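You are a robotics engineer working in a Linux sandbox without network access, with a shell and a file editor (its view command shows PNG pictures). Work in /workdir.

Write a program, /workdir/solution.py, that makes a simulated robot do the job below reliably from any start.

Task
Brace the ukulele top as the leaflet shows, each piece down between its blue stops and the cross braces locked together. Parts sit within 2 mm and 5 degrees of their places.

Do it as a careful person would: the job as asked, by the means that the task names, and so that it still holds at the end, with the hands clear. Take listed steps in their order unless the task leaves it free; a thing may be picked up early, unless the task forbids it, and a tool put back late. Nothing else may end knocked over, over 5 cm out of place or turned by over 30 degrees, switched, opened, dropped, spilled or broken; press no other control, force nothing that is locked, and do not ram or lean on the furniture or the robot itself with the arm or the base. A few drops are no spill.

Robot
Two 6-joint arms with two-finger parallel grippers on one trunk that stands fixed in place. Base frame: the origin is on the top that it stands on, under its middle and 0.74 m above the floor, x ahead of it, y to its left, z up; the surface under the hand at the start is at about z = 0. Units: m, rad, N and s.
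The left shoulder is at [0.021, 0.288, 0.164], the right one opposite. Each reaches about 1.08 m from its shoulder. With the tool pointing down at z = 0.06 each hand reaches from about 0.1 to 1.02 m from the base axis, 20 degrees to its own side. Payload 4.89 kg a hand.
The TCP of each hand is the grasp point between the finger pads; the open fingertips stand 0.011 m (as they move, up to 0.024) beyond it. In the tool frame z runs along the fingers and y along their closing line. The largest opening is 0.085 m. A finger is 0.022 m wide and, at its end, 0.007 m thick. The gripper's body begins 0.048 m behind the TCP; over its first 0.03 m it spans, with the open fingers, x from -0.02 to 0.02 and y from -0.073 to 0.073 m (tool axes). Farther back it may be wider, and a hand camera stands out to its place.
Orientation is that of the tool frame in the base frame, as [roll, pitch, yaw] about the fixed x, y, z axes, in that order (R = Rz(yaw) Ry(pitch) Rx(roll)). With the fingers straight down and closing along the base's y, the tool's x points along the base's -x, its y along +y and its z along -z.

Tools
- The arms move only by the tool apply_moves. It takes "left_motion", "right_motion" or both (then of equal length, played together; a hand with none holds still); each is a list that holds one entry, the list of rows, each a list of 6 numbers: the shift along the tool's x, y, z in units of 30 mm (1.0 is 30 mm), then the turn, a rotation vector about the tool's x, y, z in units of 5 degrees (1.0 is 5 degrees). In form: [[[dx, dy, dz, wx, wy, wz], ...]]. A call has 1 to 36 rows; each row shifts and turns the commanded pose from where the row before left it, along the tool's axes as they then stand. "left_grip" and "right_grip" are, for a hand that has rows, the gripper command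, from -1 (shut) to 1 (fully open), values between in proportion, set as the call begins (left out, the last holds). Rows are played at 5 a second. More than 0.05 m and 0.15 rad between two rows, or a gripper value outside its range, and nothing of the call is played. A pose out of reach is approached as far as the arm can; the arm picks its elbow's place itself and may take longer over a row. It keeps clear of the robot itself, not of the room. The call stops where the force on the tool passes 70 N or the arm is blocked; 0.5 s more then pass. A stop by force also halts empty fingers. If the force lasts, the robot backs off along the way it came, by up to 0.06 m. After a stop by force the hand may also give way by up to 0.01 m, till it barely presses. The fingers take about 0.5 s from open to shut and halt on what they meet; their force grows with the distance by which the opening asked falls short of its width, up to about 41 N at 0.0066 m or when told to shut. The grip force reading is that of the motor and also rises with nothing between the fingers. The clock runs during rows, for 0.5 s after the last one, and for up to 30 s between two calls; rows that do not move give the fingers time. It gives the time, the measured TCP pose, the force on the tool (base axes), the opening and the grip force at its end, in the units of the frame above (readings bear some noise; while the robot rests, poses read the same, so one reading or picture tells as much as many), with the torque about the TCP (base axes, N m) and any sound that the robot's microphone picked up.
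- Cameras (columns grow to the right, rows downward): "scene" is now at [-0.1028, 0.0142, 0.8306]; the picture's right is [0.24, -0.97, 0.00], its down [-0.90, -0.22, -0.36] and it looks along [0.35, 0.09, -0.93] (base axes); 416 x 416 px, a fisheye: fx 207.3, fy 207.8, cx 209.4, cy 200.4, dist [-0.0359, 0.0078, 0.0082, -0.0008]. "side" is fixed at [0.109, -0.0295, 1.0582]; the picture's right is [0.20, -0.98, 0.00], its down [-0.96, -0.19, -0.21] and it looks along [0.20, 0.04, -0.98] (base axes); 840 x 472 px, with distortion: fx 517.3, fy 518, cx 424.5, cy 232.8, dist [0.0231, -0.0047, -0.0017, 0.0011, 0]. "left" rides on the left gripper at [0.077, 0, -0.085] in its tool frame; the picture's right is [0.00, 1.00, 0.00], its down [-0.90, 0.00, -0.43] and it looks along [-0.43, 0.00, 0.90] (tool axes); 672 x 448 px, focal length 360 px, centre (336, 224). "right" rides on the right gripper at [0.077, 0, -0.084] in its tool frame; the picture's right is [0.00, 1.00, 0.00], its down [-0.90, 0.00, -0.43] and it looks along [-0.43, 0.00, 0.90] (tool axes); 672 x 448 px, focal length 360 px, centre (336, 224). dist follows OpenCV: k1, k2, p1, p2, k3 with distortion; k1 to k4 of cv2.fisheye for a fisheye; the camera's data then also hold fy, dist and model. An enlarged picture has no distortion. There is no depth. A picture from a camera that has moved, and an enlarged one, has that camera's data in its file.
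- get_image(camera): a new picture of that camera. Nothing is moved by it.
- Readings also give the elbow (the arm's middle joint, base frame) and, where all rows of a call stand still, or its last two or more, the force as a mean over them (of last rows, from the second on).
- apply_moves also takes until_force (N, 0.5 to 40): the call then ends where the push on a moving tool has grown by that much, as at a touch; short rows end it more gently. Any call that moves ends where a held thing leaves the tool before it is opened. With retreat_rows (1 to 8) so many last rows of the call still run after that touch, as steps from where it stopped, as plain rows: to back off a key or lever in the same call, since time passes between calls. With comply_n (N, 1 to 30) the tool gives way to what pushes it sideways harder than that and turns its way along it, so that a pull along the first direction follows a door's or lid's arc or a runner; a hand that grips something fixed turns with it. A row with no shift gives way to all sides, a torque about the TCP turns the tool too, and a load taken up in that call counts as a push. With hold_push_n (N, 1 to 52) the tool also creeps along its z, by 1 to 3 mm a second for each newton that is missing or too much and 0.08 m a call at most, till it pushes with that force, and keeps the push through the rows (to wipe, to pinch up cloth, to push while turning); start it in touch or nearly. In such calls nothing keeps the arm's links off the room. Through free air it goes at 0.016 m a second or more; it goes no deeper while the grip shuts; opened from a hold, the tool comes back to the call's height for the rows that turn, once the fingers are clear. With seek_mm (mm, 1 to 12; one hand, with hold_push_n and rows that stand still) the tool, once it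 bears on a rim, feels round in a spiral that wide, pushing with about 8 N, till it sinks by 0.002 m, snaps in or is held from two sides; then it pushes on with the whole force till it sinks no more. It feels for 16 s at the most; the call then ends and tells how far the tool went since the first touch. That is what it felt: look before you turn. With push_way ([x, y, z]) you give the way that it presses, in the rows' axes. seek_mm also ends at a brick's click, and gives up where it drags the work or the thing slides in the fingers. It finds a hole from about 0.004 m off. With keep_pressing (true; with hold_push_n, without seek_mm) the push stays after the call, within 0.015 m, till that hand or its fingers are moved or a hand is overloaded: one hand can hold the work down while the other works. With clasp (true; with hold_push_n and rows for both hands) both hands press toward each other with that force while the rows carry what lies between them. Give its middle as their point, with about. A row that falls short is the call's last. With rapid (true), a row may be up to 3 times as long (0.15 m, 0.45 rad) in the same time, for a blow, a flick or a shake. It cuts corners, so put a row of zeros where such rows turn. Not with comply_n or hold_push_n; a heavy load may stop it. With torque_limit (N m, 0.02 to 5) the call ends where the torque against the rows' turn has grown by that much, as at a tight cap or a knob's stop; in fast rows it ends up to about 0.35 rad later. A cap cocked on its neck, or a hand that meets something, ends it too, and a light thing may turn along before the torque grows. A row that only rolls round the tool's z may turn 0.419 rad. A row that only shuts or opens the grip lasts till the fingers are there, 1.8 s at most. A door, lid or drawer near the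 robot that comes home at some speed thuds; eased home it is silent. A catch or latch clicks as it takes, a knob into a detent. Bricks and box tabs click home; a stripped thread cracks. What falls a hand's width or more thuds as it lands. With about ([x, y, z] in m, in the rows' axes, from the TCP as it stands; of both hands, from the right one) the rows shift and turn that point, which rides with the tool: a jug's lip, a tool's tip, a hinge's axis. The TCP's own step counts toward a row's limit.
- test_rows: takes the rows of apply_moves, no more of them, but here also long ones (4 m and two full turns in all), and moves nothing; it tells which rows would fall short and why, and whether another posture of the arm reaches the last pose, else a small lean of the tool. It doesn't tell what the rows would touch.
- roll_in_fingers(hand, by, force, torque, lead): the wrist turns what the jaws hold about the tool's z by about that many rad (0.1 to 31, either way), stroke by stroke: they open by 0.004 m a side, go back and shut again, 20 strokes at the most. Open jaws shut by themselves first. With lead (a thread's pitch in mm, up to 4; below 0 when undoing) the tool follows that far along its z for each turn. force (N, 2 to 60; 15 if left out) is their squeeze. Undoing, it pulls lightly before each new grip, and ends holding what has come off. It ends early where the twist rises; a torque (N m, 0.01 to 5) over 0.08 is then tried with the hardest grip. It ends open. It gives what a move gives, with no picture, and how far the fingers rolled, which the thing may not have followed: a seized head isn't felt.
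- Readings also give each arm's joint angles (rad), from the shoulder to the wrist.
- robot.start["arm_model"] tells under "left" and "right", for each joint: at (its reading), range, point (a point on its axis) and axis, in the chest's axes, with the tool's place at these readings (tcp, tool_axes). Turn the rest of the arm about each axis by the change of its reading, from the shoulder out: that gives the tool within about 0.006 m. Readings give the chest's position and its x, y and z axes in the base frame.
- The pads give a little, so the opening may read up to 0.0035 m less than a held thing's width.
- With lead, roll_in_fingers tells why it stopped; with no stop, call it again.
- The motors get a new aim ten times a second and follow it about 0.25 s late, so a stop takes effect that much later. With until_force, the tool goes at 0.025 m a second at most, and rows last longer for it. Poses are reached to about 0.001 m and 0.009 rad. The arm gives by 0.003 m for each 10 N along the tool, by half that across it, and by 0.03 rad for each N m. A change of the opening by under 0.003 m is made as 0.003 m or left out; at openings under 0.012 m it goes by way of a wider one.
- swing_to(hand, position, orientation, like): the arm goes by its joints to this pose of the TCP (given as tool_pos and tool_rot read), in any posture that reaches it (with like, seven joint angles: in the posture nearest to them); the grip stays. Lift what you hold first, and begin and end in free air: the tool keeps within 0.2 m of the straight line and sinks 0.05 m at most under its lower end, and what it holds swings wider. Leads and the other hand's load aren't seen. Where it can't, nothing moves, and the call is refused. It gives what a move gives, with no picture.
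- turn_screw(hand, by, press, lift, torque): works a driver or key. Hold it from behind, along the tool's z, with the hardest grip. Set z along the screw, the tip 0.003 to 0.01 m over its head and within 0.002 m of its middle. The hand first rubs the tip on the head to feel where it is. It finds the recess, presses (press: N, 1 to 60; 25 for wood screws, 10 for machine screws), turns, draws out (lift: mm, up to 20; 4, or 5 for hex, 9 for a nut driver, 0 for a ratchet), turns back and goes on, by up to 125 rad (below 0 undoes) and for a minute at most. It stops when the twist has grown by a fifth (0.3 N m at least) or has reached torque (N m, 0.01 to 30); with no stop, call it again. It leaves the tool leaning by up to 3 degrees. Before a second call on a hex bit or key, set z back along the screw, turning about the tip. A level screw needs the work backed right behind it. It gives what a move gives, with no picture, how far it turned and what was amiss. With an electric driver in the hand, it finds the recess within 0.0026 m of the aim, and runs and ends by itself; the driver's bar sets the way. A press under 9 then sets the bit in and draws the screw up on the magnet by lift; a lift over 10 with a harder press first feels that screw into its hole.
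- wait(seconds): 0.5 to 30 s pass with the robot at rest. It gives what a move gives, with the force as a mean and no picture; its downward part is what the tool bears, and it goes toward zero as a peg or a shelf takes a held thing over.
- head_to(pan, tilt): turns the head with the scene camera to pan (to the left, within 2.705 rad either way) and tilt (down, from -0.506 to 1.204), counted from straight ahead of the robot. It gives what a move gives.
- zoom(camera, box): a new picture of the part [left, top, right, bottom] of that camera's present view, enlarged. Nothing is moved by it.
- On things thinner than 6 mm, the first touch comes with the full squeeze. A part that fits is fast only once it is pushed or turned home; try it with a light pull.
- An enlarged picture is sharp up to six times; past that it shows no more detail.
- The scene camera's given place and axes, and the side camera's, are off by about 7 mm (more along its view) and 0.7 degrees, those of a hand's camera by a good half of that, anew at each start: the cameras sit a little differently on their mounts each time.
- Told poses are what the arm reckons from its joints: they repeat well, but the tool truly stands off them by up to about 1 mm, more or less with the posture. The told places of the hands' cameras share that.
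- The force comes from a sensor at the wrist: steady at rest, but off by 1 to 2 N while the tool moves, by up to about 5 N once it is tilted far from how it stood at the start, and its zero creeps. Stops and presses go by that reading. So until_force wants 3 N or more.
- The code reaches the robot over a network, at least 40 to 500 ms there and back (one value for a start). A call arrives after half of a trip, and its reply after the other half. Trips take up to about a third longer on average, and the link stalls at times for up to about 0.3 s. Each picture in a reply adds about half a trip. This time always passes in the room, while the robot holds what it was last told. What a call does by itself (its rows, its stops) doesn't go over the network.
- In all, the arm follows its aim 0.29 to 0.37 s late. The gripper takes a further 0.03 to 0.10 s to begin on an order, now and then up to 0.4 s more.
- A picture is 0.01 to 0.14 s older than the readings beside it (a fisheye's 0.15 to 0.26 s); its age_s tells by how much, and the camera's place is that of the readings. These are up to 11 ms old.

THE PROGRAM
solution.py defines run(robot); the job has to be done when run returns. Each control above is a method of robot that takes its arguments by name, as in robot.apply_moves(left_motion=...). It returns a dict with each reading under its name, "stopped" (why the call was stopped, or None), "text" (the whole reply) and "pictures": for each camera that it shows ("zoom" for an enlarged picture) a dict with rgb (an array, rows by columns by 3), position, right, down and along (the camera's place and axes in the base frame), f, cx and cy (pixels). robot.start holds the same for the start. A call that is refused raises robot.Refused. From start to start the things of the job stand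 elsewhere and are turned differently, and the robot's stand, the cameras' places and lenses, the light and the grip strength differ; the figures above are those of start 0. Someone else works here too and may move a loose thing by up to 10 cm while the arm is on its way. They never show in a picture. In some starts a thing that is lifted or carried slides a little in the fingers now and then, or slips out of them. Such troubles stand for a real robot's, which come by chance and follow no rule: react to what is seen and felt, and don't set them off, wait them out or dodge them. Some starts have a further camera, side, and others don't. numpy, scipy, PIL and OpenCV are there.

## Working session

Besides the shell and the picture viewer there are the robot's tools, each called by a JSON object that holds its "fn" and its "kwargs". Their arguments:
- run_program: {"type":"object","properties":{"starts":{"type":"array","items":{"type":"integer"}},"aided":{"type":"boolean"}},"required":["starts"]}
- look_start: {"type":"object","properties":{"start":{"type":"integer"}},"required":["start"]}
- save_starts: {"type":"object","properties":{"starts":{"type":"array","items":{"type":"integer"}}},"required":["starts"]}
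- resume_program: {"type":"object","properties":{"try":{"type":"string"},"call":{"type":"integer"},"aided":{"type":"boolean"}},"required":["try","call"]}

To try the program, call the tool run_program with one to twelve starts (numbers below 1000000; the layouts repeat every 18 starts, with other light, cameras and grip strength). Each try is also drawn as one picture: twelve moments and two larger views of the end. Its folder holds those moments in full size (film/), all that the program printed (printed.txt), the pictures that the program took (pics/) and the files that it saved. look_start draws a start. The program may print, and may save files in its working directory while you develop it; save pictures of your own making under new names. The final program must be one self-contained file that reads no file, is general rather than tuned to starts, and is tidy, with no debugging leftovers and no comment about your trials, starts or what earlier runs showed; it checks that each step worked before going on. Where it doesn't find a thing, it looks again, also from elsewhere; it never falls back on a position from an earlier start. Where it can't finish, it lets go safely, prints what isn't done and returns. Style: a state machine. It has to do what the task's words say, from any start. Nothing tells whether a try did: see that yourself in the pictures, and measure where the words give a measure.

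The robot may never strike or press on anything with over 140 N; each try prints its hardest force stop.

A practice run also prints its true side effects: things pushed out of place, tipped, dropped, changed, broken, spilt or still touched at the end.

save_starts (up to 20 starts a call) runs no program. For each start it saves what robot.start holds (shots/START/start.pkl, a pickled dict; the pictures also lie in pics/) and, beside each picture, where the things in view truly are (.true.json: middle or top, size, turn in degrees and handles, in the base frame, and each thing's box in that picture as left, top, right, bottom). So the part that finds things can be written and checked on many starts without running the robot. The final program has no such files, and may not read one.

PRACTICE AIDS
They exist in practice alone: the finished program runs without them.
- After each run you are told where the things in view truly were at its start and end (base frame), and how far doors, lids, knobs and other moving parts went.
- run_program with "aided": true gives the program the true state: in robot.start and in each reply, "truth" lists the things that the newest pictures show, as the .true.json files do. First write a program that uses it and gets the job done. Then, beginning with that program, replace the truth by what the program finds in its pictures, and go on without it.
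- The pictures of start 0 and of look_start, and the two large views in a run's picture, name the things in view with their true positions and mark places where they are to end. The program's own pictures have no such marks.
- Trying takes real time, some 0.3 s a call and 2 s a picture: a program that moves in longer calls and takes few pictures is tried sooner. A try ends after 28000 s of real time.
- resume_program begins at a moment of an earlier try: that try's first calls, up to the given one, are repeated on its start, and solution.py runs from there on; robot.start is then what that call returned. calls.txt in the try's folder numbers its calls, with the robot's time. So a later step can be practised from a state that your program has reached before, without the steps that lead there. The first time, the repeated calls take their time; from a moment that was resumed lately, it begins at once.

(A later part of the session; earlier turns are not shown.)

```bash
cd /workdir; mkdir -p view; cat > /tmp/a.py <<'E'
import pickle, json, glob, numpy as np, cv2
ims=[];sc=[]
for i in range(18):
    s=pickle.load(open(f'shots/{i}/start.pkl','rb'))
    ims.append(s['pictures']['side']['rgb'])
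    sc.append(s['pictures']['scene']['rgb'])
for k in range(3):
    g=np.vstack([np.hstack(ims[k*6+j*2:k*6+j*2+2]) for j in range(3)])
    cv2.imwrite(f'view/sides{k}.png',g[...,::-1])
g=np.vstack([np.hstack(sc[j*4:j*4+4]) for j in range(3)])
cv2.imwrite(f'view/scenes.png',g[...,::-1])
E
python3 /tmp/a.py
```

```text
(no output)
```

View /workdir/view/sides0.png

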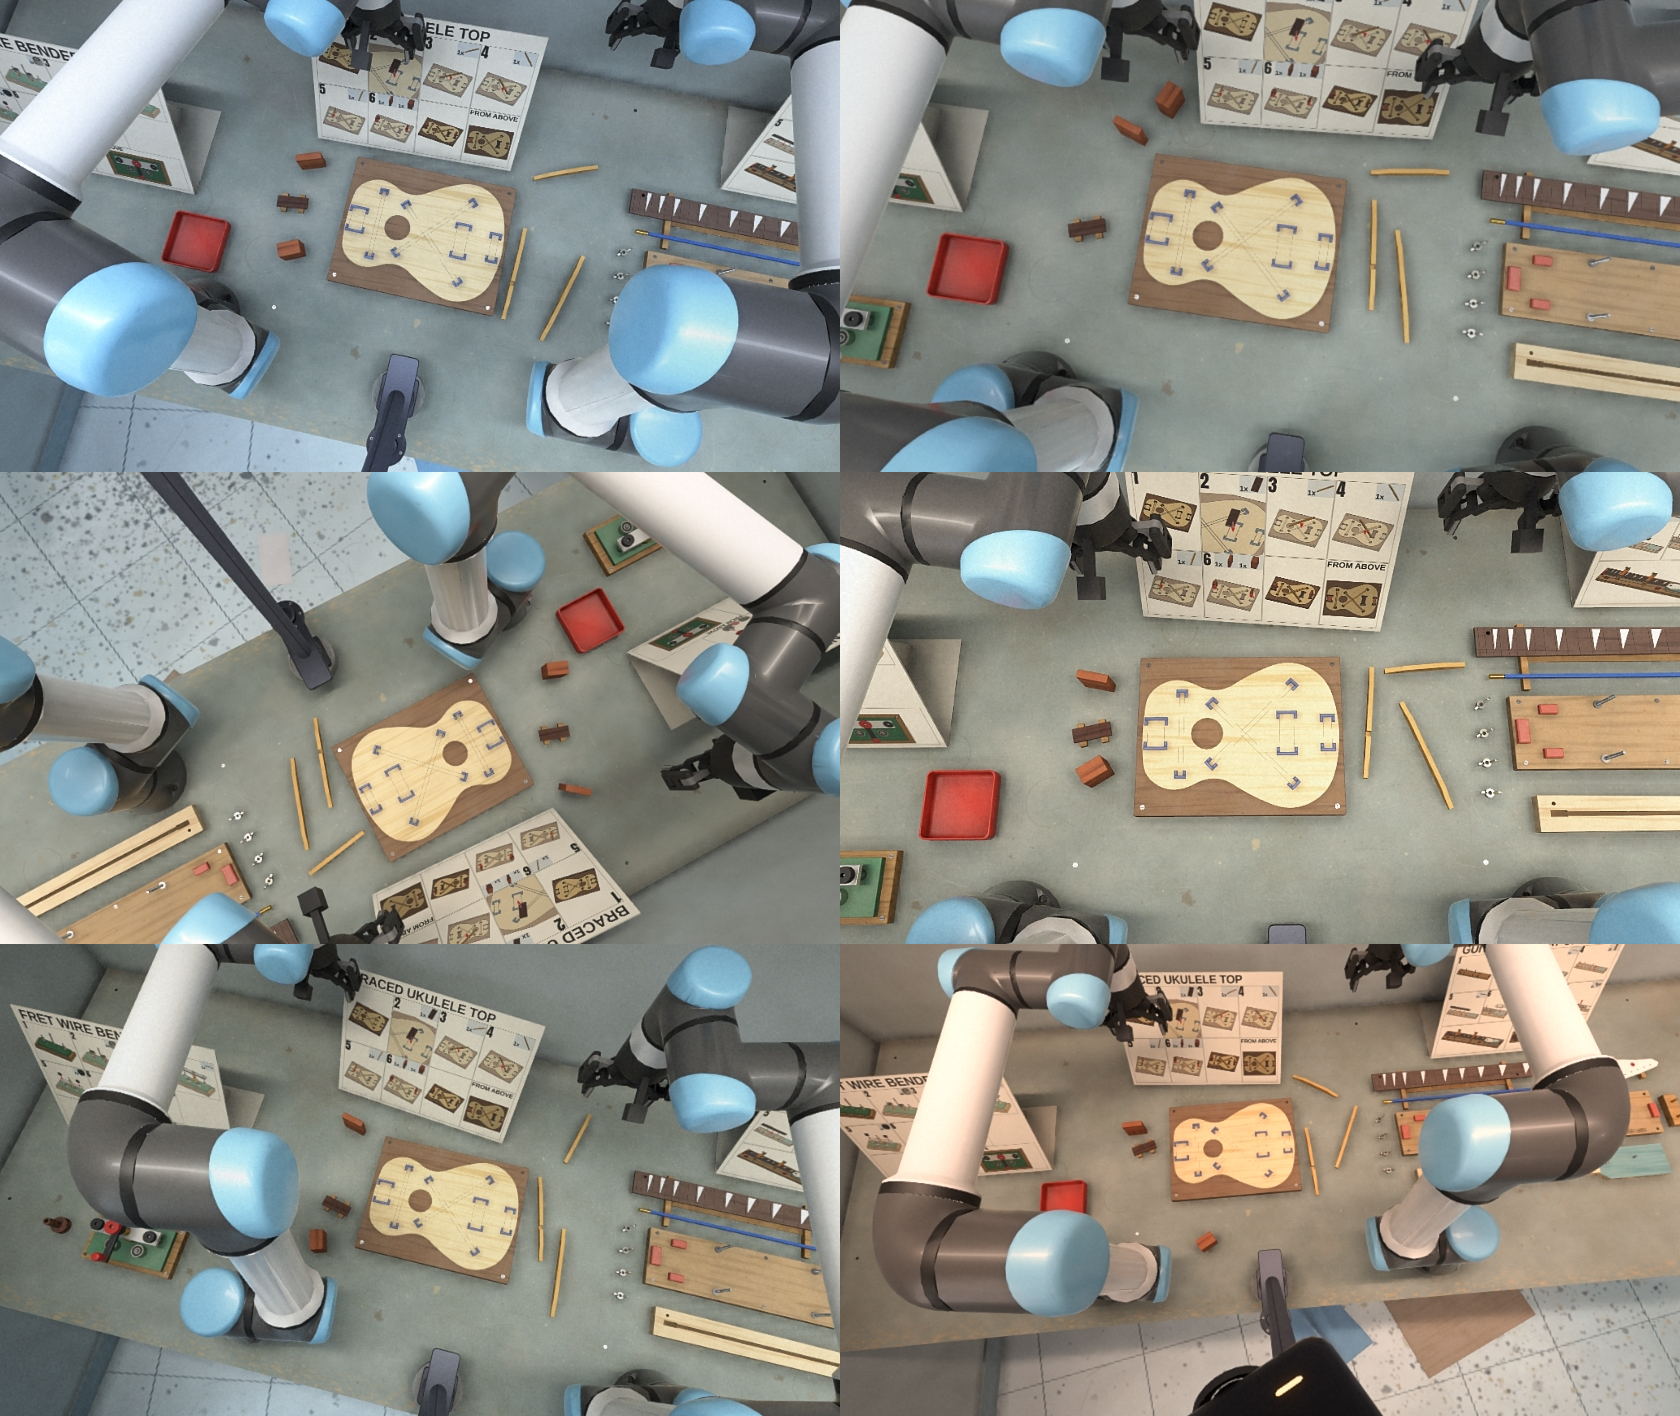

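View /workdir/view/sides1.png

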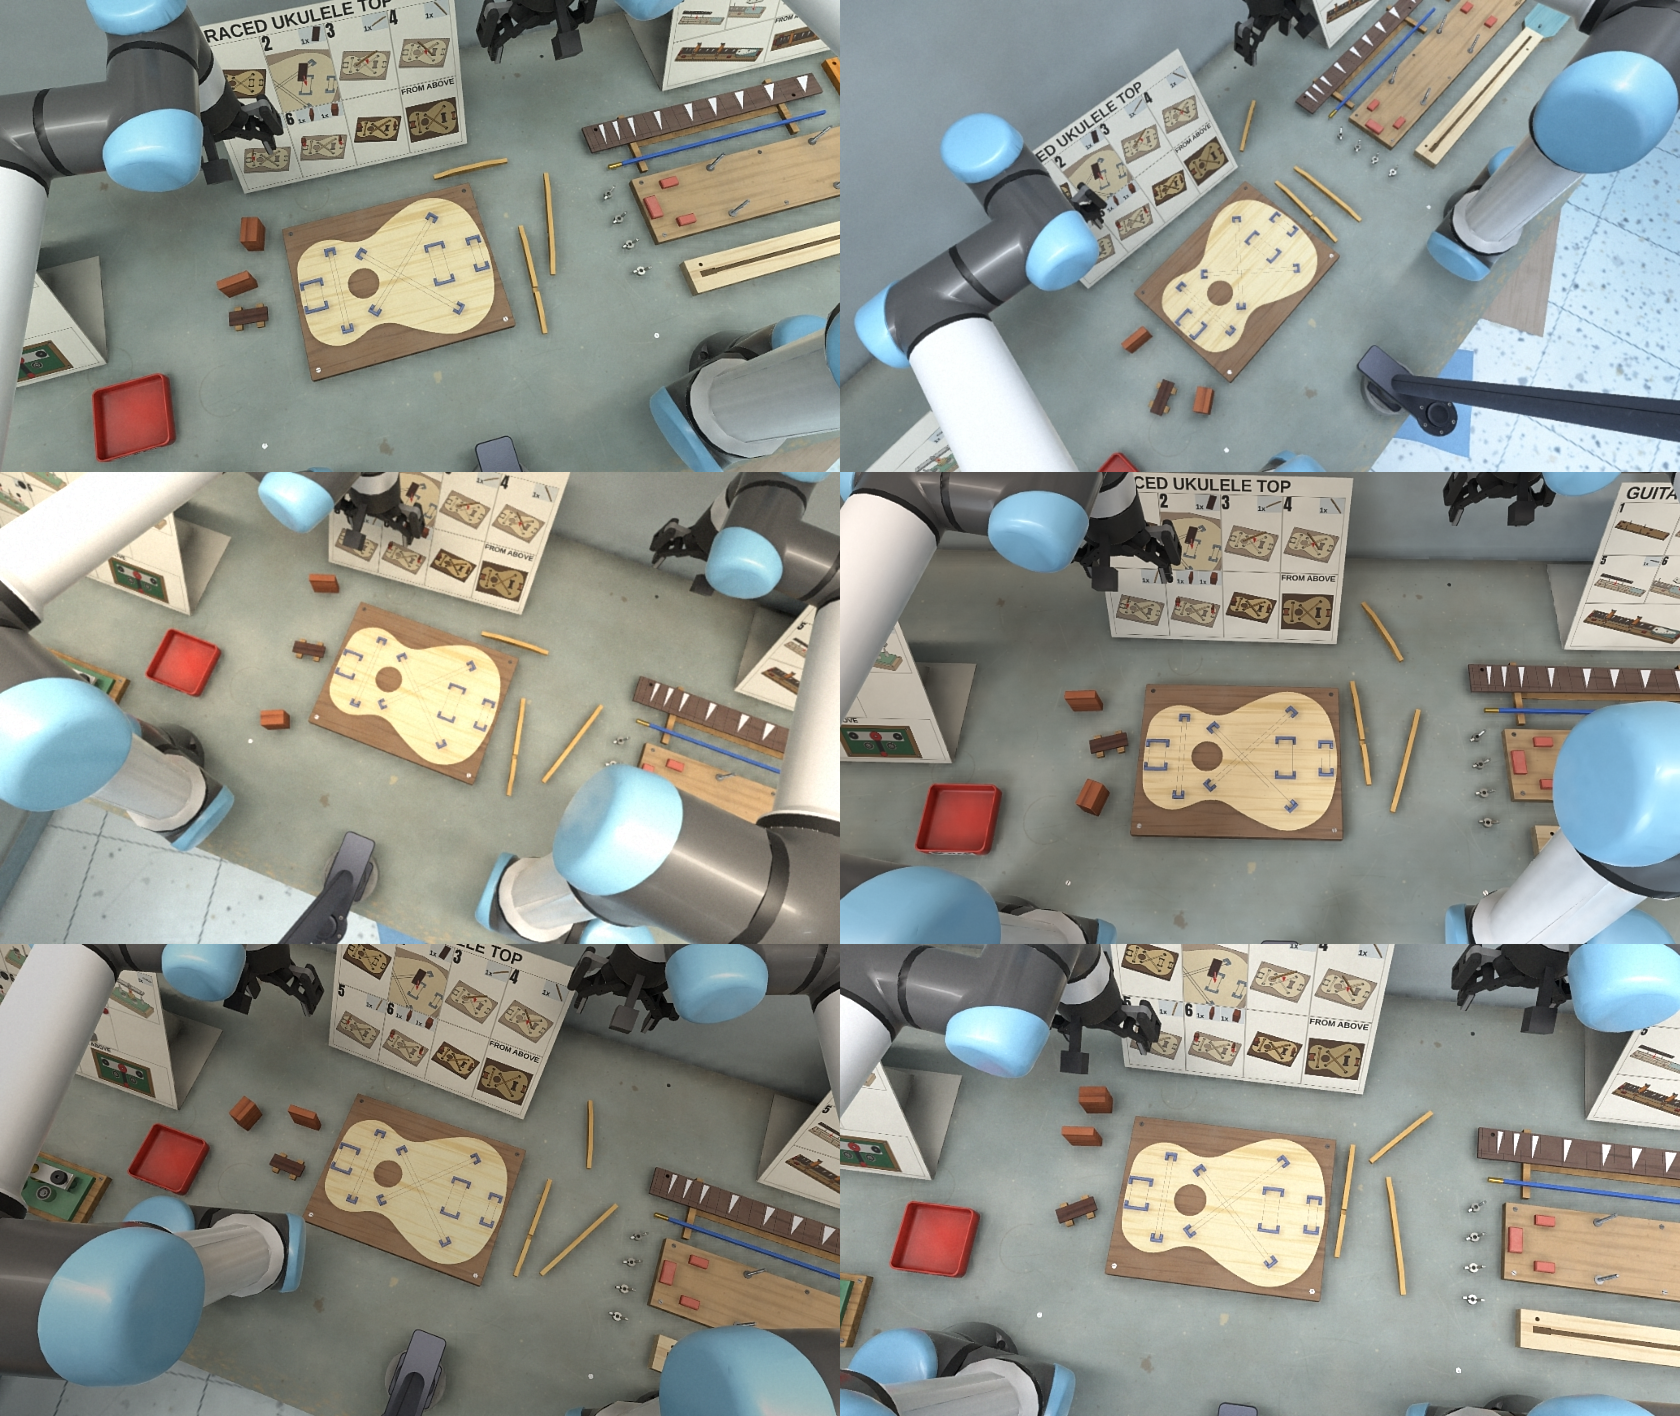

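View /workdir/view/scenes.png

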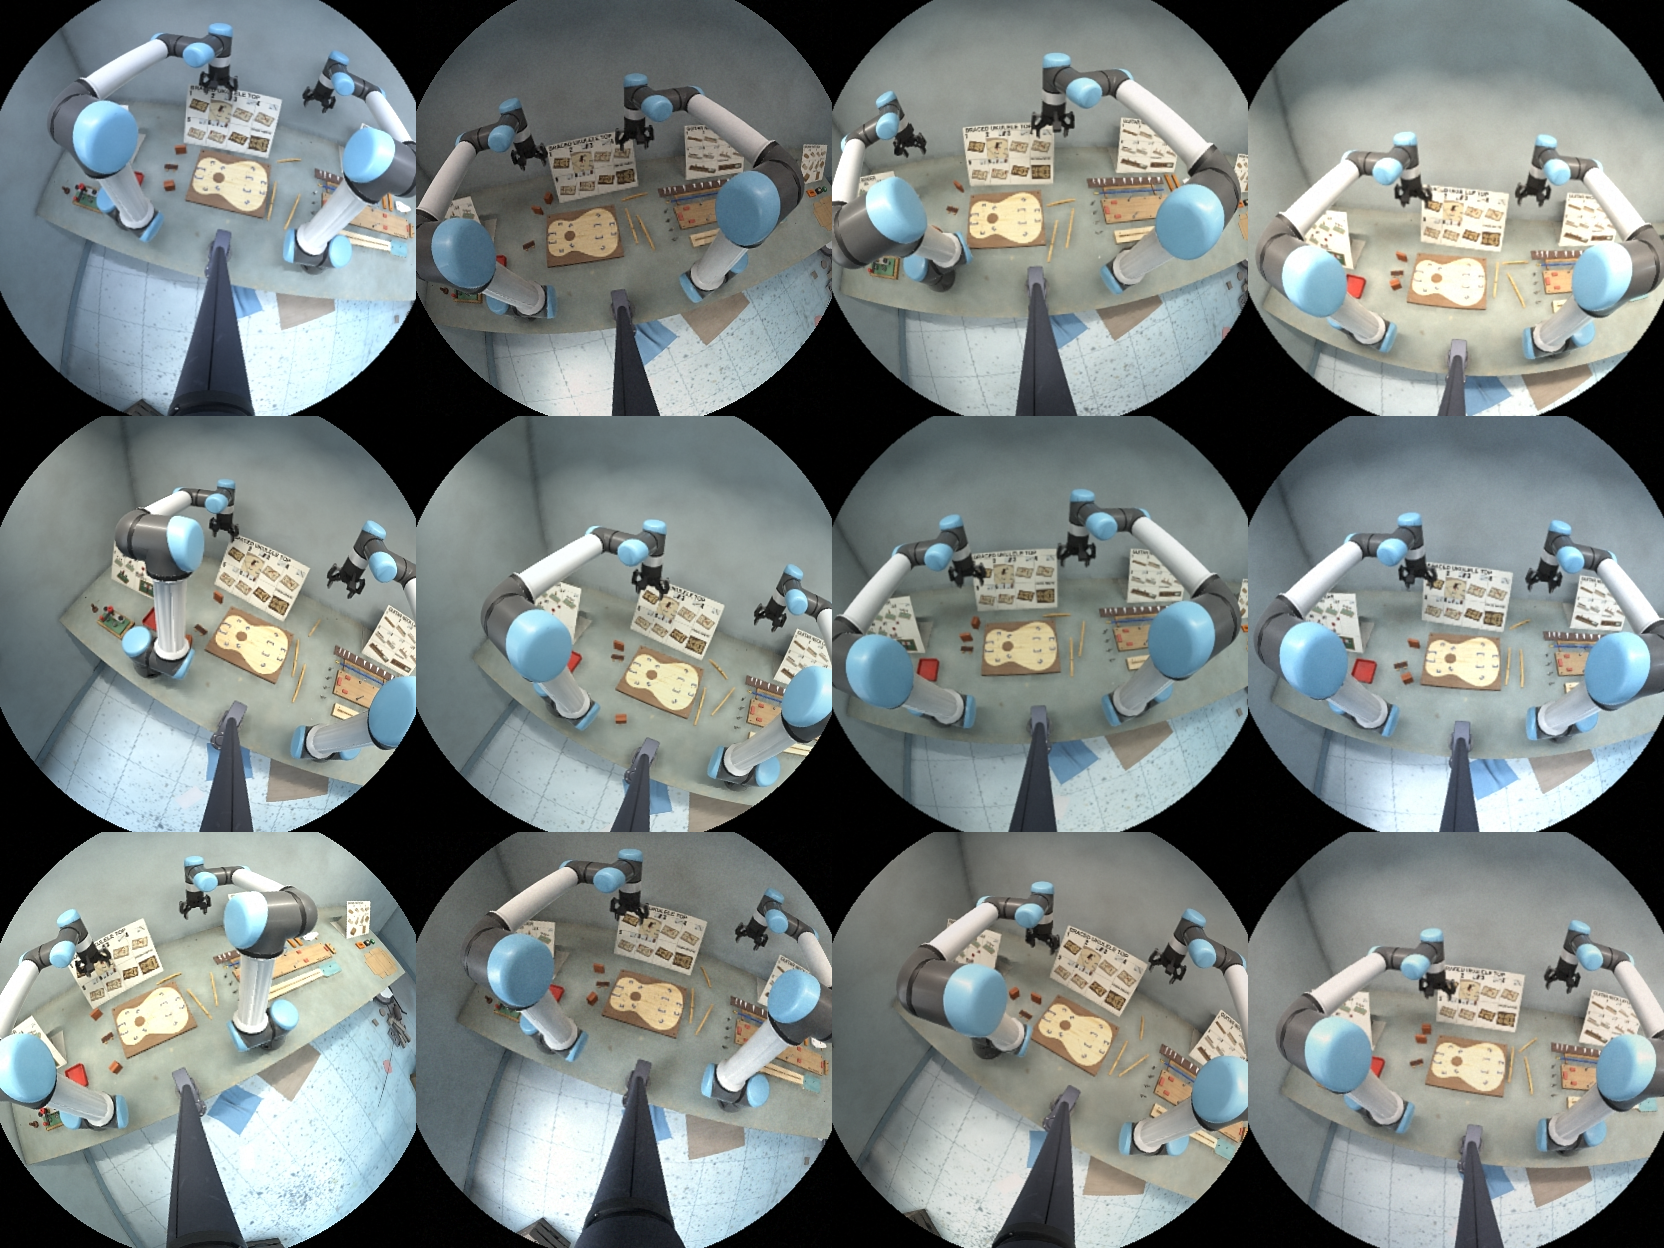

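```bash
cd /workdir; mkdir -p dev; cat > dev/base.py <<'E'
import numpy as np, cv2, pickle, math
from scipy.spatial.transform import Rotation as Rot

def Rz(a): return Rot.from_euler('z', a).as_matrix()
def down(yaw=0.0, pitch=0.0, roll=0.0):
    return Rz(yaw) @ np.diag([-1., 1., -1.]) @ Rot.from_euler('yx', [pitch, roll]).as_matrix()

class Rig:
    def __init__(s, robot):
        s.r = robot; s.last = robot.start; s.n = 0; s.log = []
    def pose(s, h):
        return np.array(s.last[h+'_tool_pos']), Rot.from_euler('xyz', s.last[h+'_tool_rot']).as_matrix()
    def rows(s, h, p1, R1, step=0.04, ang=0.13):
        p0, R0 = s.pose(h)
        rv = Rot.from_matrix(R0.T @ R1).as_rotvec()
        n = int(max(1, math.ceil(np.linalg.norm(np.array(p1)-p0)/step), math.ceil(np.linalg.norm(rv)/ang)))
        out = []; R = R0
        for i in range(n):
            d = R.T @ ((np.array(p1)-p0)/n)
            out.append(list(d/0.03) + list(np.degrees(rv/n)/5))
            R = R @ Rot.from_rotvec(rv/n).as_matrix()
        return out
    def go(s, h, p, R, grip=None, step=0.04, **kw):
        rows = s.rows(h, p, R, step)
        for i in range(0, len(rows), 36):
            a = {h+'_motion': [rows[i:i+36]]}
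            if grip is not None: a[h+'_grip'] = grip
            s.last = s.r.apply_moves(**a, **kw)
        print(h, np.round(p,4), '->', s.last[h+'_tool_pos'], s.last[h+'_tool_rot'], s.last['stopped'], s.last['time_s'], list(s.last.get('pictures',{})))
        return s.last
    def keep(s, name, r, key):
        d = {k:v for k,v in r.items() if k!='pictures'}
        d['pic'] = r['pictures'][key]
        d['read'] = {k:v for k,v in s.last.items() if k!='pictures'}
        pickle.dump(d, open(name+'.pkl','wb'))
        cv2.imwrite(name+'.png', d['pic']['rgb'][...,::-1])
    def img(s, cam, name):
        r = s.r.get_image(camera=cam); s.keep(name, r, cam); return r
    def zoom(s, cam, box, name):
        r = s.r.zoom(camera=cam, box=box); s.keep(name, r, 'zoom'); return r
E
cat dev/base.py > solution.py; cat >> solution.py <<'E'

def run(robot):
    g = Rig(robot)
    print(robot.start.get('truth'))
    r = g.go('left', [0.40,0.35,0.32], down())
    print(r['text']); print(r.keys())
    r = g.zoom('side', [300,0,560,180], 'leaf')
    print(r['text']); print(r.keys(), {k:(v if k!='rgb' else v.shape) for k,v in r['pictures']['zoom'].items()})
    g.zoom('side', [310,20,440,100], 'leaf1')
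    g.zoom('side', [420,30,550,110], 'leaf2')
    g.zoom('side', [310,80,440,160], 'leaf3')
    g.zoom('side', [410,95,540,175], 'leaf4')
    r = g.zoom('scene', [150,130,320,240], 'scenez')
    print(r['text']); print(r.keys(), {k:(v if k!='rgb' else v.shape) for k,v in r['pictures']['zoom'].items()})
    g.go('left', [0.32,0.29,0.15], down())
    g.img('left','l_parts')
    g.go('left', [0.32,0.06,0.2], down())
    g.img('left','l_board')
    r = g.zoom('left', [224,100,448,250], 'l_boardz')
    print(r['text']); print(r.keys(), {k:(v if k!='rgb' else v.shape) for k,v in r['pictures']['zoom'].items()})
    g.go('left', [0.40,0.35,0.32], down())
    g.go('right', [0.30,-0.23,0.27], down())
    g.go('right', [0.30,-0.23,0.15], down())
    g.img('right','r_parts')
    g.go('right', [0.28,-0.23,0.12], down(np.pi/2))
    g.img('right','r_parts2')
    g.go('right', [0.28,-0.23,0.12], down(np.pi/2, 0.5))
    g.img('right','r_parts3')
E
```

```text
(no output)
```

{"fn": "run_program", "kwargs": {"starts": [0], "aided": true}}

```text
start 0: the program ran to its end; ended at 19 s after 20 calls; force stops 0; side effects: none; picture: runs/002_start0/film.png
truly, at the start (base frame, m): lower cross brace middle [0.279, -0.179, 0.008], turned -3.0 degrees; upper cross brace middle [0.25, -0.283, 0.008], turned -17.0 degrees; straight brace middle [0.514, -0.248, 0.008], turned -68.0 degrees; bridge plate middle [0.327, 0.303, 0.012], turned -84.0 degrees; ukulele neck block middle [0.226, 0.274, 0.026], turned 115.0 degrees; ukulele end block middle [0.417, 0.282, 0.029], turned -70.0 degrees; leaflet middle [0.582, 0.081, 0.133], turned -88.0 degrees; bridge plate rest middle [0.327, 0.303, 0.005], turned -84.0 degrees; wing nut middle [0.368, -0.39, 0.009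], turned -54.0 degrees; wing nut middle [0.318, -0.39, 0.009], turned -66.0 degrees
truly, at the end (base frame, m): lower cross brace middle [0.279, -0.179, 0.008], turned -3.0 degrees; upper cross brace middle [0.25, -0.283, 0.008], turned -17.0 degrees; straight brace middle [0.514, -0.248, 0.008], turned -68.0 degrees; bridge plate middle [0.327, 0.303, 0.012], turned -84.0 degrees; ukulele neck block middle [0.226, 0.274, 0.026], turned 115.0 degrees; ukulele end block middle [0.417, 0.282, 0.029], turned -70.0 degrees; wing nut middle [0.268, -0.39, 0.009], turned -78.0 degrees; wing nut middle [0.318, -0.39, 0.009], turned -66.0 degrees; wing nut middle [0.218, -0.39, 0.009], turned -90.0 degrees; wing nut middle [0.368, -0.39, 0.009], turned -54.0 degrees; bridge plate rest middle [0.327, 0.303, 0.005], turned -84.0 degrees; scrap tray middle [0.203, 0.47, 0.015], turned -90.0 degrees; leaflet middle [0.582, 0.081, 0.133], turned -88.0 degrees; truss rod middle [0.415, -0.62, 0.017], turned -90.0 degrees; leaflet middle [0.397, 0.72, 0.133], turned -90.0 degrees; fretboard rest middle [0.453, -0.62, 0.006], turned -90.0 degrees
751]
left joints allow a turn about the tool's z of: [2.793, -3.142]
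chest position: [0.0001, 0.0, 0.164]
chest axes: [[1.0, 0.0001, 0.0], [-0.0001, 1.0, 0.0], [0.0, 0.0, 1.0]]
head pan, tilt: [0.243, 1.199]
dict_keys(['stopped', 'text', 'time_s', 'left_tool_pos', 'left_tool_rot', 'left_wrist_force', 'left_ft_torque', 'left_grip_width', 'left_grip_force', 'left_joint angles', 'left_elbow', 'right_tool_pos', 'right_tool_rot', 'right_wrist_force', 'right_ft_torque', 'right_grip_width', 'right_grip_force', 'right_joint angles', 'right_elbow', "left joints allow a turn about the tool's z of", 'chest position', 'chest axes', 'head pan, tilt', 'truth', 'pictures'])
2.66 times; it has an f, cx and cy of its own
dict_keys(['stopped', 'text', '2.66 times; it has an f, cx and cy of its own', 'truth', 'pictures']) {'position': array([ 0.109 , -0.0295,  1.0582]), 'right': array([ 0.1991, -0.98  ,  0.    ]), 'down': array([-0.9584, -0.1947, -0.2088]), 'along': array([ 0.2046,  0.0416, -0.978 ]), 'f': 1376.1, 'cx': 405.6, 'cy': 614.2, 'age_s': 0.036, 'rgb': (475, 840, 3)}
2.14 times; it has an f, cx and cy of its own
dict_keys(['stopped', 'text', '2.14 times; it has an f, cx and cy of its own', 'truth', 'pictures']) {'position': array([-0.1028,  0.0142,  0.8306]), 'right': array([ 0.241 , -0.9705,  0.    ]), 'down': array([-0.9045, -0.2246, -0.3625]), 'along': array([ 0.3518,  0.0873, -0.932 ]), 'f': 443.4, 'cx': 137.1, 'cy': 248.3, 'age_s': 0.193, 'rgb': (416, 416, 3)}
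left [0.32 0.29 0.15] -> [0.32, 0.291, 0.1505] [3.14, -0.002, 3.141] None 4.7 []
left [0.32 0.06 0.2 ] -> [0.3206, 0.0594, 0.1994] [3.134, -0.003, -3.142] None 6.8 []
2.99 times; it has an f, cx and cy of its own
dict_keys(['stopped', 'text', '2.99 times; it has an f, cx and cy of its own', 'truth', 'pictures']) {'position': array([0.244 , 0.0588, 0.2845]), 'right': array([2.0e-04, 1.0e+00, 3.9e-03]), 'down': array([ 0.9035, -0.0019,  0.4285]), 'along': array([ 0.4285,  0.0035, -0.9035]), 'f': 1074.3, 'cx': 336.0, 'cy': 370.3, 'age_s': 0.031, 'rgb': (448, 672, 3)}
left [0.4  0.35 0.32] -> [0.3987, 0.3512, 0.3185] [-3.131, -0.002, 3.142] None 9.5 []
right [ 0.3  -0.23  0.27] -> [0.3004, -0.2304, 0.2703] [3.142, 0.004, -3.141] None 12.1 []
right [ 0.3  -0.23  0.15] -> [0.2991, -0.2295, 0.1502] [-3.142, -0.002, -3.14] None 13.6 []
right [ 0.28 -0.23  0.12] -> [0.2801, -0.2303, 0.1204] [3.14, 0.0, -1.571] None 17.0 []
right [ 0.28 -0.23  0.12] -> [0.281, -0.2292, 0.1199] [3.142, -0.497, -1.574] None 18.7 []
```

```bash
cd /workdir; ls runs/002_start0 runs/002_start0/*/; cat runs/002_start0/printed.txt | cut -c1-1500 | head -50; cat runs/002_start0/calls.txt | cut -c1-200
```

```text
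runs/002_start0:
calls.txt
film
film.png
l_board.pkl
l_board.png
l_boardz.pkl
l_boardz.png
l_parts.pkl
l_parts.png
leaf.pkl
leaf.png
leaf1.pkl
leaf1.png
leaf2.pkl
leaf2.png
leaf3.pkl
leaf3.png
leaf4.pkl
leaf4.png
pics
printed.txt
r_parts.pkl
r_parts.png
r_parts2.pkl
r_parts2.png
r_parts3.pkl
r_parts3.png
scenez.pkl
scenez.png
solution.py

runs/002_start0/film/:
00_0s.png
01_0s.png
02_7s.png
03_7s.png
04_7s.png
05_12s.png
06_12s.png
07_17s.png
08_17s.png
09_17s.png
10_19s.png
11_19s.png

runs/002_start0/pics/:
000_left.json
000_left.png
000_right.json
000_right.png
000_scene.json
000_scene.png
000_side.json
000_side.png
002_zoom.json
002_zoom.png
003_zoom.json
003_zoom.png
004_zoom.json
004_zoom.png
005_zoom.json
005_zoom.png
006_zoom.json
006_zoom.png
007_zoom.json
007_zoom.png
009_left.json
009_left.png
012_left.json
012_left.png
013_zoom.json
013_zoom.png
018_right.json
018_right.png
020_right.json
020_right.png
023_right.json
023_right.png
[{'name': 'lower cross brace', 'centre': [0.279, -0.179, 0.008], 'size': [0.194, 0.008, 0.016], 'yaw': -3.0, 'tilt': 0, 'foot_top_z': [0.0, 0.016]}, {'name': 'upper cross brace', 'centre': [0.25, -0.283, 0.008], 'size': [0.194, 0.008, 0.016], 'yaw': -17.0, 'tilt': 0, 'foot_top_z': [0.0, 0.016]}, {'name': 'straight brace', 'centre': [0.514, -0.248, 0.008], 'size': [0.14, 0.008, 0.015], 'yaw': -68.0, 'tilt': 0, 'foot_top_z': [0.0, 0.015]}, {'name': 'bridge plate', 'centre': [0.327, 0.303, 0.012], 'size': [0.064, 0.024, 0.005], 'yaw': -84.0, 'tilt': 0, 'foot_top_z': [0.009, 0.014]}, {'name': 'ukulele neck block', 'centre': [0.226, 0.274, 0.026], 'size': [0.044, 0.028, 0.052], 'yaw': 115.0, 'tilt': 0, 'foot_top_z': [0.0, 0.052]}, {'name': 'ukulele end block', 'centre': [0.417, 0.282, 0.029], 'size': [0.052, 0.014, 0.058], 'yaw': -70.0,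 'tilt': 0, 'foot_top_z': [0.0, 0.058]}, {'name': 'leaflet', 'centre': [0.582, 0.081, 0.133], 'size': [0.42, 0.193, 0.265], 'yaw': -88.0, 'tilt': 0, 'foot_top_z': [0.0, 0.265]}, {'name': 'bridge plate rest', 'centre': [0.327, 0.303, 0.005], 'size': [0.048, 0.04, 0.009], 'yaw': -84.0, 'tilt': 0, 'foot_top_z': [0.0, 0.009]}, {'name': 'wing nut', 'centre': [0.368, -0.39, 0.009], 'size': [0.034, 0.014, 0.018], 'yaw': -54.0, 'tilt': 0, 'foot_top_z': [0.0, 0.018]}, {'name': 'wing nut', 'centre': [0.318, -0.39, 0.009], 'size': [0.034, 0.014, 0.018], 'yaw': -66.0, 'tilt': 0, 'foot_top_z': [0.0, 0.018]}]
left [0.4  0.35 0.32] -> [0.3994, 0.3496, 0.3193] [-3.138, 0.002, 3.141] None 2.1 []
time_s: 2.1
left_tool_pos: [0.3994, 0.3496, 0.3193]
left_tool_rot: [-3.138, 0.002, 3.141]
left_wrist_force: [0.1, -0.1, -0.3]
left_ft_torque: [0.0, 0.04, -0.01]
left_grip_width: 0.0851
left_grip_force: 0.0
left_joint angles: [-0.195, -0.419, 0.0, 1.967, 1.55, 1.567, -0.195]
left_elbow: [-0.1081, 0.3801, 0.552]
right_tool_pos: [0.6531, -0.2811, 0.2722]
right_tool_rot: [3.14, 0.0, -3.14]
right_wrist_force: [-0.2, 0.0, 0.2]
right_ft_torque: [0.0, -0.03, -0.01]
right_grip_width: 0.0851
right_grip_force: 0.1
right_joint angles: [0.007, 0.255, 0.0, 1.473, 1.728, 1.569, 0.007]
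right_elbow: [0.167, -0.4118, 0.5751]
left joints allow a turn about the tool's z of: [2.793, -3.142]
chest position: [0.0001, 0.0, 0.164]
chest axes: [[1.0, 0.0001, 0.0], [-0.0001, 1.0, 0.0], [0.0, 0.0, 1.0]]
head pan, tilt: [0.243, 1.199]
dict_keys(['stopped', 'text', 'time_s', 'left_tool_pos', 'left_tool_rot', 'left_wrist_force', 'left_ft_torque', 'left_grip_width', 'left_grip_force', 'left_joint angles', 'left_elbow', 'right_tool_pos', 'right_tool_rot', 'right_wrist_force', 'right_ft_torque', 'right_grip_width', 'right_grip_force', 'right_joint angles', 'right_elbow', "left joints allow a turn about the tool's z of", 'chest position', 'chest axes', 'head pan, tilt', 'truth', 'pictures'])
2.66 times; it has an f, cx and cy of its own
dict_keys(['stopped', 'text', '2.66 times; it has an f, cx and cy of its own', 'truth', 'pictures']) {'position': array([ 0.109 , -0.0295,  1.0582]), 'right': array([ 0.1991, -0.98  ,  0.    ]), 'down': array([-0.9584, -0.1947, -0.2088]), 'along': array([ 0.2046,  0.0416, -0.978 ]), 'f': 1376.1, 'cx': 405.6, 'cy': 614.2, 'age_s': 0.036, 'rgb': (475, 840, 3)}
2.14 times; it has an f, cx and cy of its own
dict_keys(['stopped', 'text', '2.14 times; it has an f, cx and cy of its own', 'truth', 'pictures']) {'position': array([-0.1028,  0.0142,  0.8306]), 'right': array([ 0.241 , -0.9705,  0.    ]), 'down': array([-0.9045, -0.2246, -0.3625]), 'along': array([ 0.3518,  0.0873, -0.932 ]), 'f': 443.4, 'cx': 137.1, 'cy': 248.3, 'age_s': 0.193, 'rgb': (416, 416, 3)}
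left [0.32 0.29 0.15] -> [0.32, 0.291, 0.1505] [3.14, -0.002, 3.141] None 4.7 []
left [0.32 0.06 0.2 ] -> [0.3206, 0.0594, 0.1994] [3.134, -0.003, -3.142] None 6.8 []
2.99 times; it has an f, cx and cy of its own
dict_keys(['stopped', 'text', '2.99 times; it has an f, cx and cy of its own', 'truth', 'pictures']) {'position': array([0.244 , 0.0588, 0.2845]), 'right': array([2.0e-04, 1.0e+00, 3.9e-03]), 'down': array([ 0.9035, -0.0019,  0.4285]), 'along': array([ 0.4285,  0.0035, -0.9035]), 'f': 1074.3, 'cx': 336.0, 'cy': 370.3, 'age_s': 0.031, 'rgb': (448, 672, 3)}
left [0.4  0.35 0.32] -> [0.3987, 0.3512, 0.3185] [-3.131, -0.002, 3.142] None 9.5 []
right [ 0.3  -0.23  0.27] -> [0.3004, -0.2304, 0.2703] [3.142, 0.004, -3.141] None 12.1 []
right [ 0.3  -0.23  0.15] -> [0.2991, -0.2295, 0.1502] [-3.142, -0.002, -3.14] None 13.6 []
right [ 0.28 -0.23  0.12] -> [0.2801, -0.2303, 0.1204] [3.14, 0.0, -1.571] None 17.0 []
right [ 0.28 -0.23  0.12] -> [0.281, -0.2292, 0.1199] [3.142, -0.497, -1.574] None 18.7 []
1 2.1 s apply_moves
2 2.2 s zoom
3 2.3 s zoom
4 2.5 s zoom
5 2.6 s zoom
6 2.7 s zoom
7 2.9 s zoom
8 4.7 s apply_moves
9 4.8 s get_image
10 6.8 s apply_moves
11 6.8 s get_image
12 6.9 s zoom
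13 9.5 s apply_moves
14 12.1 s apply_moves
15 13.6 s apply_moves
16 13.6 s get_image
17 17.0 s apply_moves
18 17.1 s get_image
19 18.7 s apply_moves
20 18.7 s get_image
```

View /workdir/runs/002_start0/leaf.png

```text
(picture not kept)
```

```bash
cd /workdir; cat > dev/tile.py <<'E'
import sys, cv2, numpy as np
out=sys.argv[1]; cols=int(sys.argv[2]); fs=sys.argv[3:]
ims=[cv2.imread(f) for f in fs]
h=max(i.shape[0] for i in ims); w=max(i.shape[1] for i in ims)
ims=[cv2.copyMakeBorder(i,0,h-i.shape[0],0,w-i.shape[1],cv2.BORDER_CONSTANT) for i in ims]
while len(ims)%cols: ims.append(np.zeros_like(ims[0]))
g=np.vstack([np.hstack(ims[j:j+cols]) for j in range(0,len(ims),cols)])
s=min(1,1700/g.shape[1],1700/g.shape[0])
if s<1: g=cv2.resize(g,None,fx=s,fy=s,interpolation=cv2.INTER_AREA)
cv2.imwrite(out,g)
E
cd runs/002_start0; python3 ../../dev/tile.py ../../view/a.png 2 leaf1.png leaf2.png leaf3.png leaf4.png;  python3 ../../dev/tile.py ../../view/b.png 2 l_parts.png l_board.png l_boardz.png r_parts.png r_parts2.png r_parts3.png
```

```text
(no output)
```

View /workdir/view/a.png

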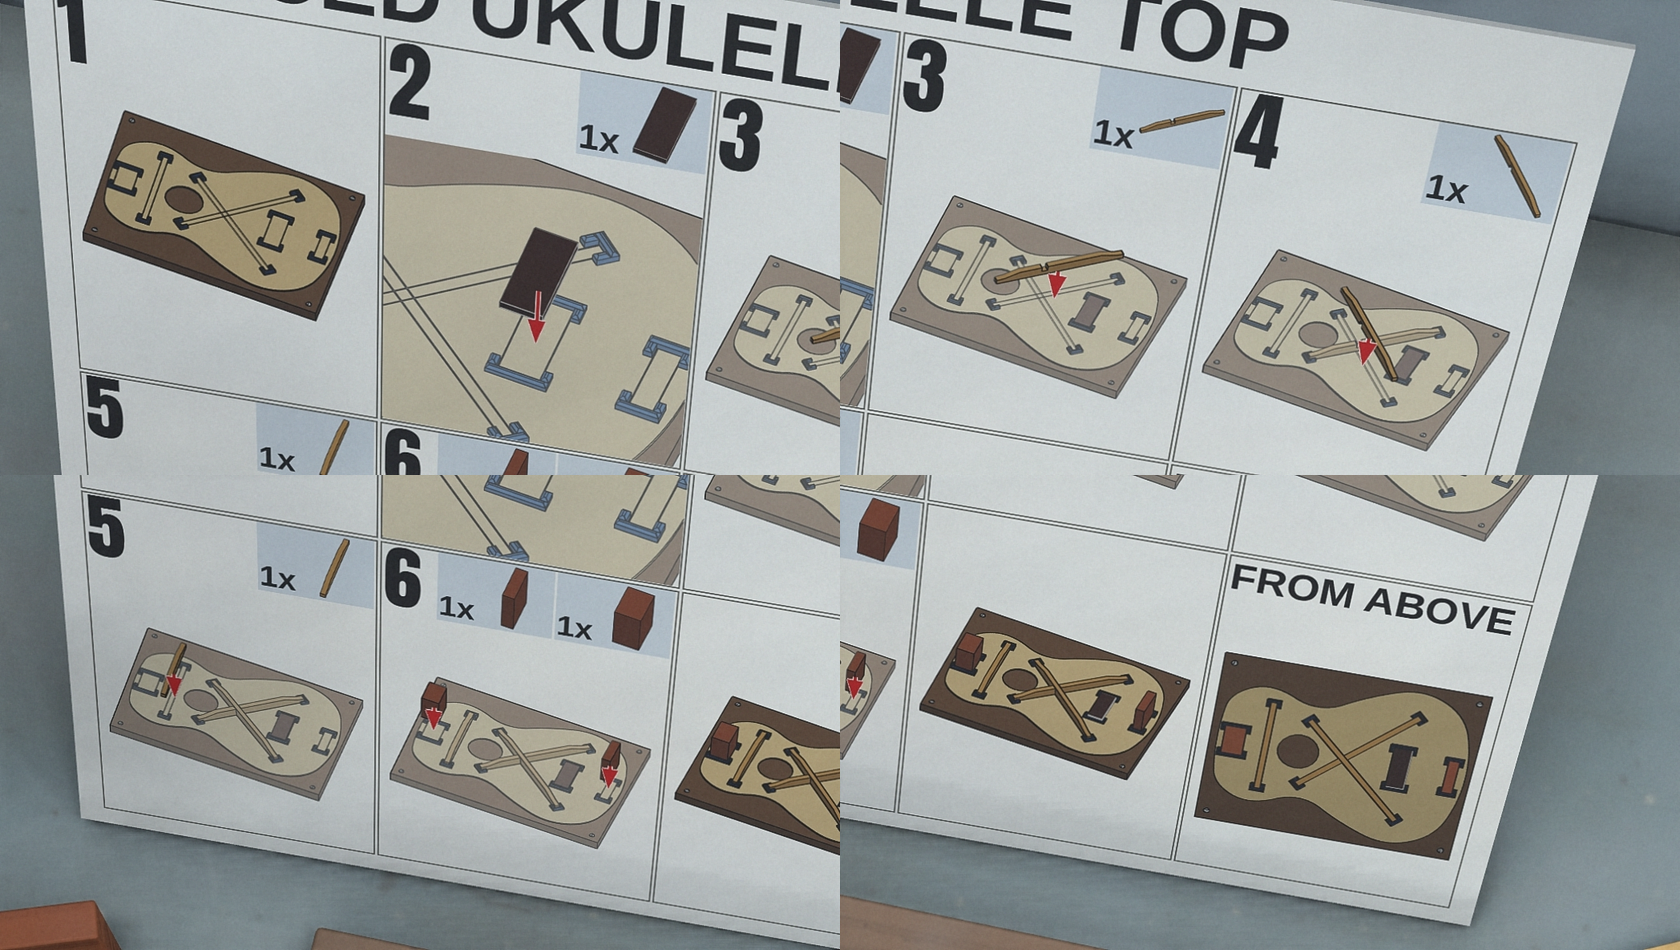

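View /workdir/view/b.png

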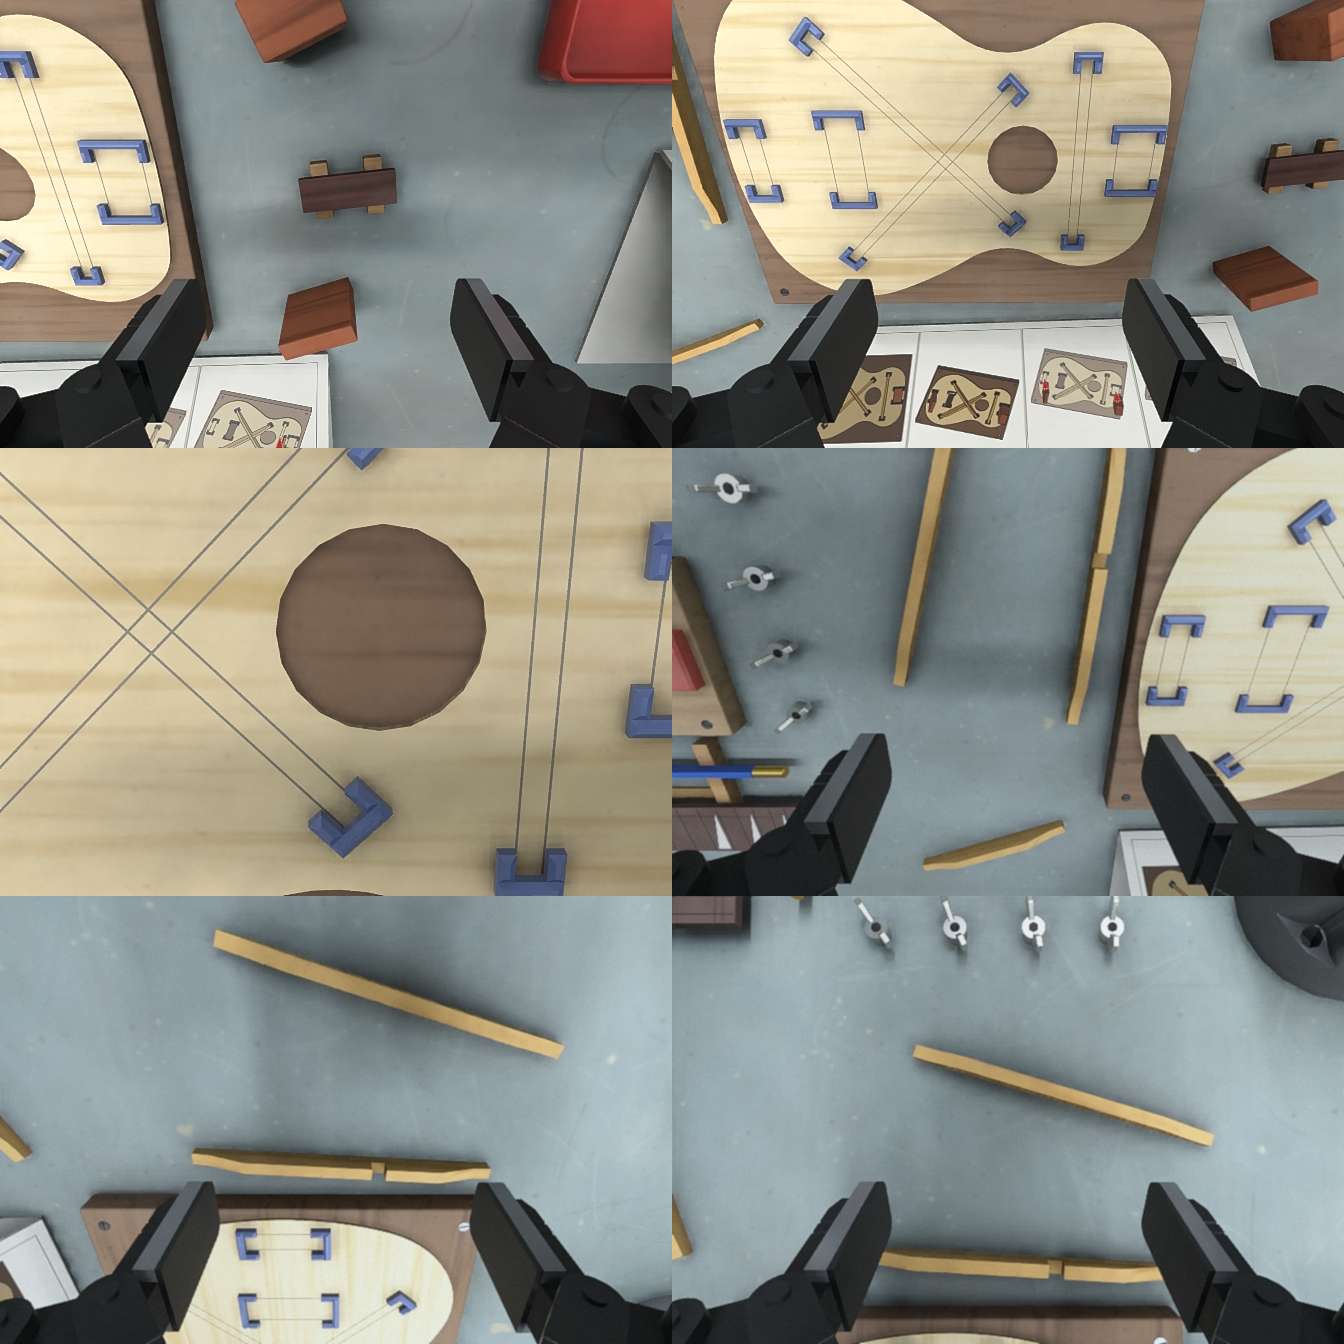

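```bash
cd /workdir; cat >> dev/base.py <<'E'
    def campose(s, target, dist, yaw, lean):
        """tool pose so the camera looks at target from dist; lean = angle of the view from vertical"""
        R = down(yaw, np.radians(25.5)-lean)
        along = R @ np.array([-0.4318, 0, 0.902])
        return np.array(target) - dist*along - R @ np.array([0.077, 0, -0.085]), R
    def zoomat(s, cam, pic, P, k, name):
        d = np.array(P) - pic['position']; z = d @ pic['along']
        u = pic['cx'] + pic['f']*(d@pic['right'])/z; v = pic['cy'] + pic['f']*(d@pic['down'])/z
        w, h = 336/k, 224/k
        u = min(max(u, w), 672-w); v = min(max(v, h), 448-h)
        return s.zoom(cam, [int(u-w), int(v-h), int(u+w), int(v+h)], name)
E
cat dev/base.py > solution.py; cat >> solution.py <<'E'

def run(robot):
    g = Rig(robot)
    g.go('left', [0.40,0.35,0.32], down())
    C = [0.32,0.035,0.018]
    k = 0
    for h in ('left','right'):
        if h=='right':
            g.go('left', [0.40,0.35,0.32], down())
            g.go('right', [0.30,-0.2,0.27], down())
        for yaw, lean, dist in [(0,0.45,0.33),(0,0.0,0.3),(1.57,0.45,0.36),(1.57,0.1,0.4),(-1.57,0.45,0.36),(-1.57,0.1,0.4),(0,0.2,0.24)]:
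            p,R = g.campose([C[0]+0.03*math.cos(yaw),C[1]+0.03*math.sin(yaw),C[2]], dist, yaw, lean)
            g.go(h,p,R)
            g.img(h, f'cal_{h}_{k}'); k+=1
        if h=='left':
            for j,(T,yaw,lean) in enumerate([([0.31,0.185,0.018],0,0.0),([0.31,0.185,0.018],0,0.6),([0.31,0.185,0.018],-1.57,0.7),([0.38,0.14,0.018],0,0.0),([0.38,0.14,0.018],0,0.7),([0.38,0.14,0.018],-1.57,0.7)]):
                p,R = g.campose(T, 0.19, yaw, lean)
                g.go(h,p,R)
                r = g.img(h, f'stop{j}')
                g.zoomat(h, r['pictures'][h], T, 4 if j<3 else 6, f'stopz{j}')
    g.go('right', [0.30,-0.2,0.2], down())
    for j,(T,yaw,lean,k) in enumerate([([0.25,-0.283,0.008],-1.57-0.3,1.0,2),([0.25,-0.283,0.008],1.57-0.3,0.7,2),([0.279,-0.179,0.008],1.57-0.05,0.9,2),([0.279,-0.179,0.008],1.57-0.05,0.0,2),([0.514,-0.248,0.008],0.38,0.9,2)]):
        p,R = g.campose(T, 0.25, yaw, lean)
        g.go('right',p,R)
        r = g.img('right', f'br{j}')
        g.zoomat('right', r['pictures']['right'], T, k, f'brz{j}')
        g.zoomat('right', r['pictures']['right'], np.array(T)+[-0.022,0,0], 6, f'brzz{j}')
E
```

```text
(no output)
```

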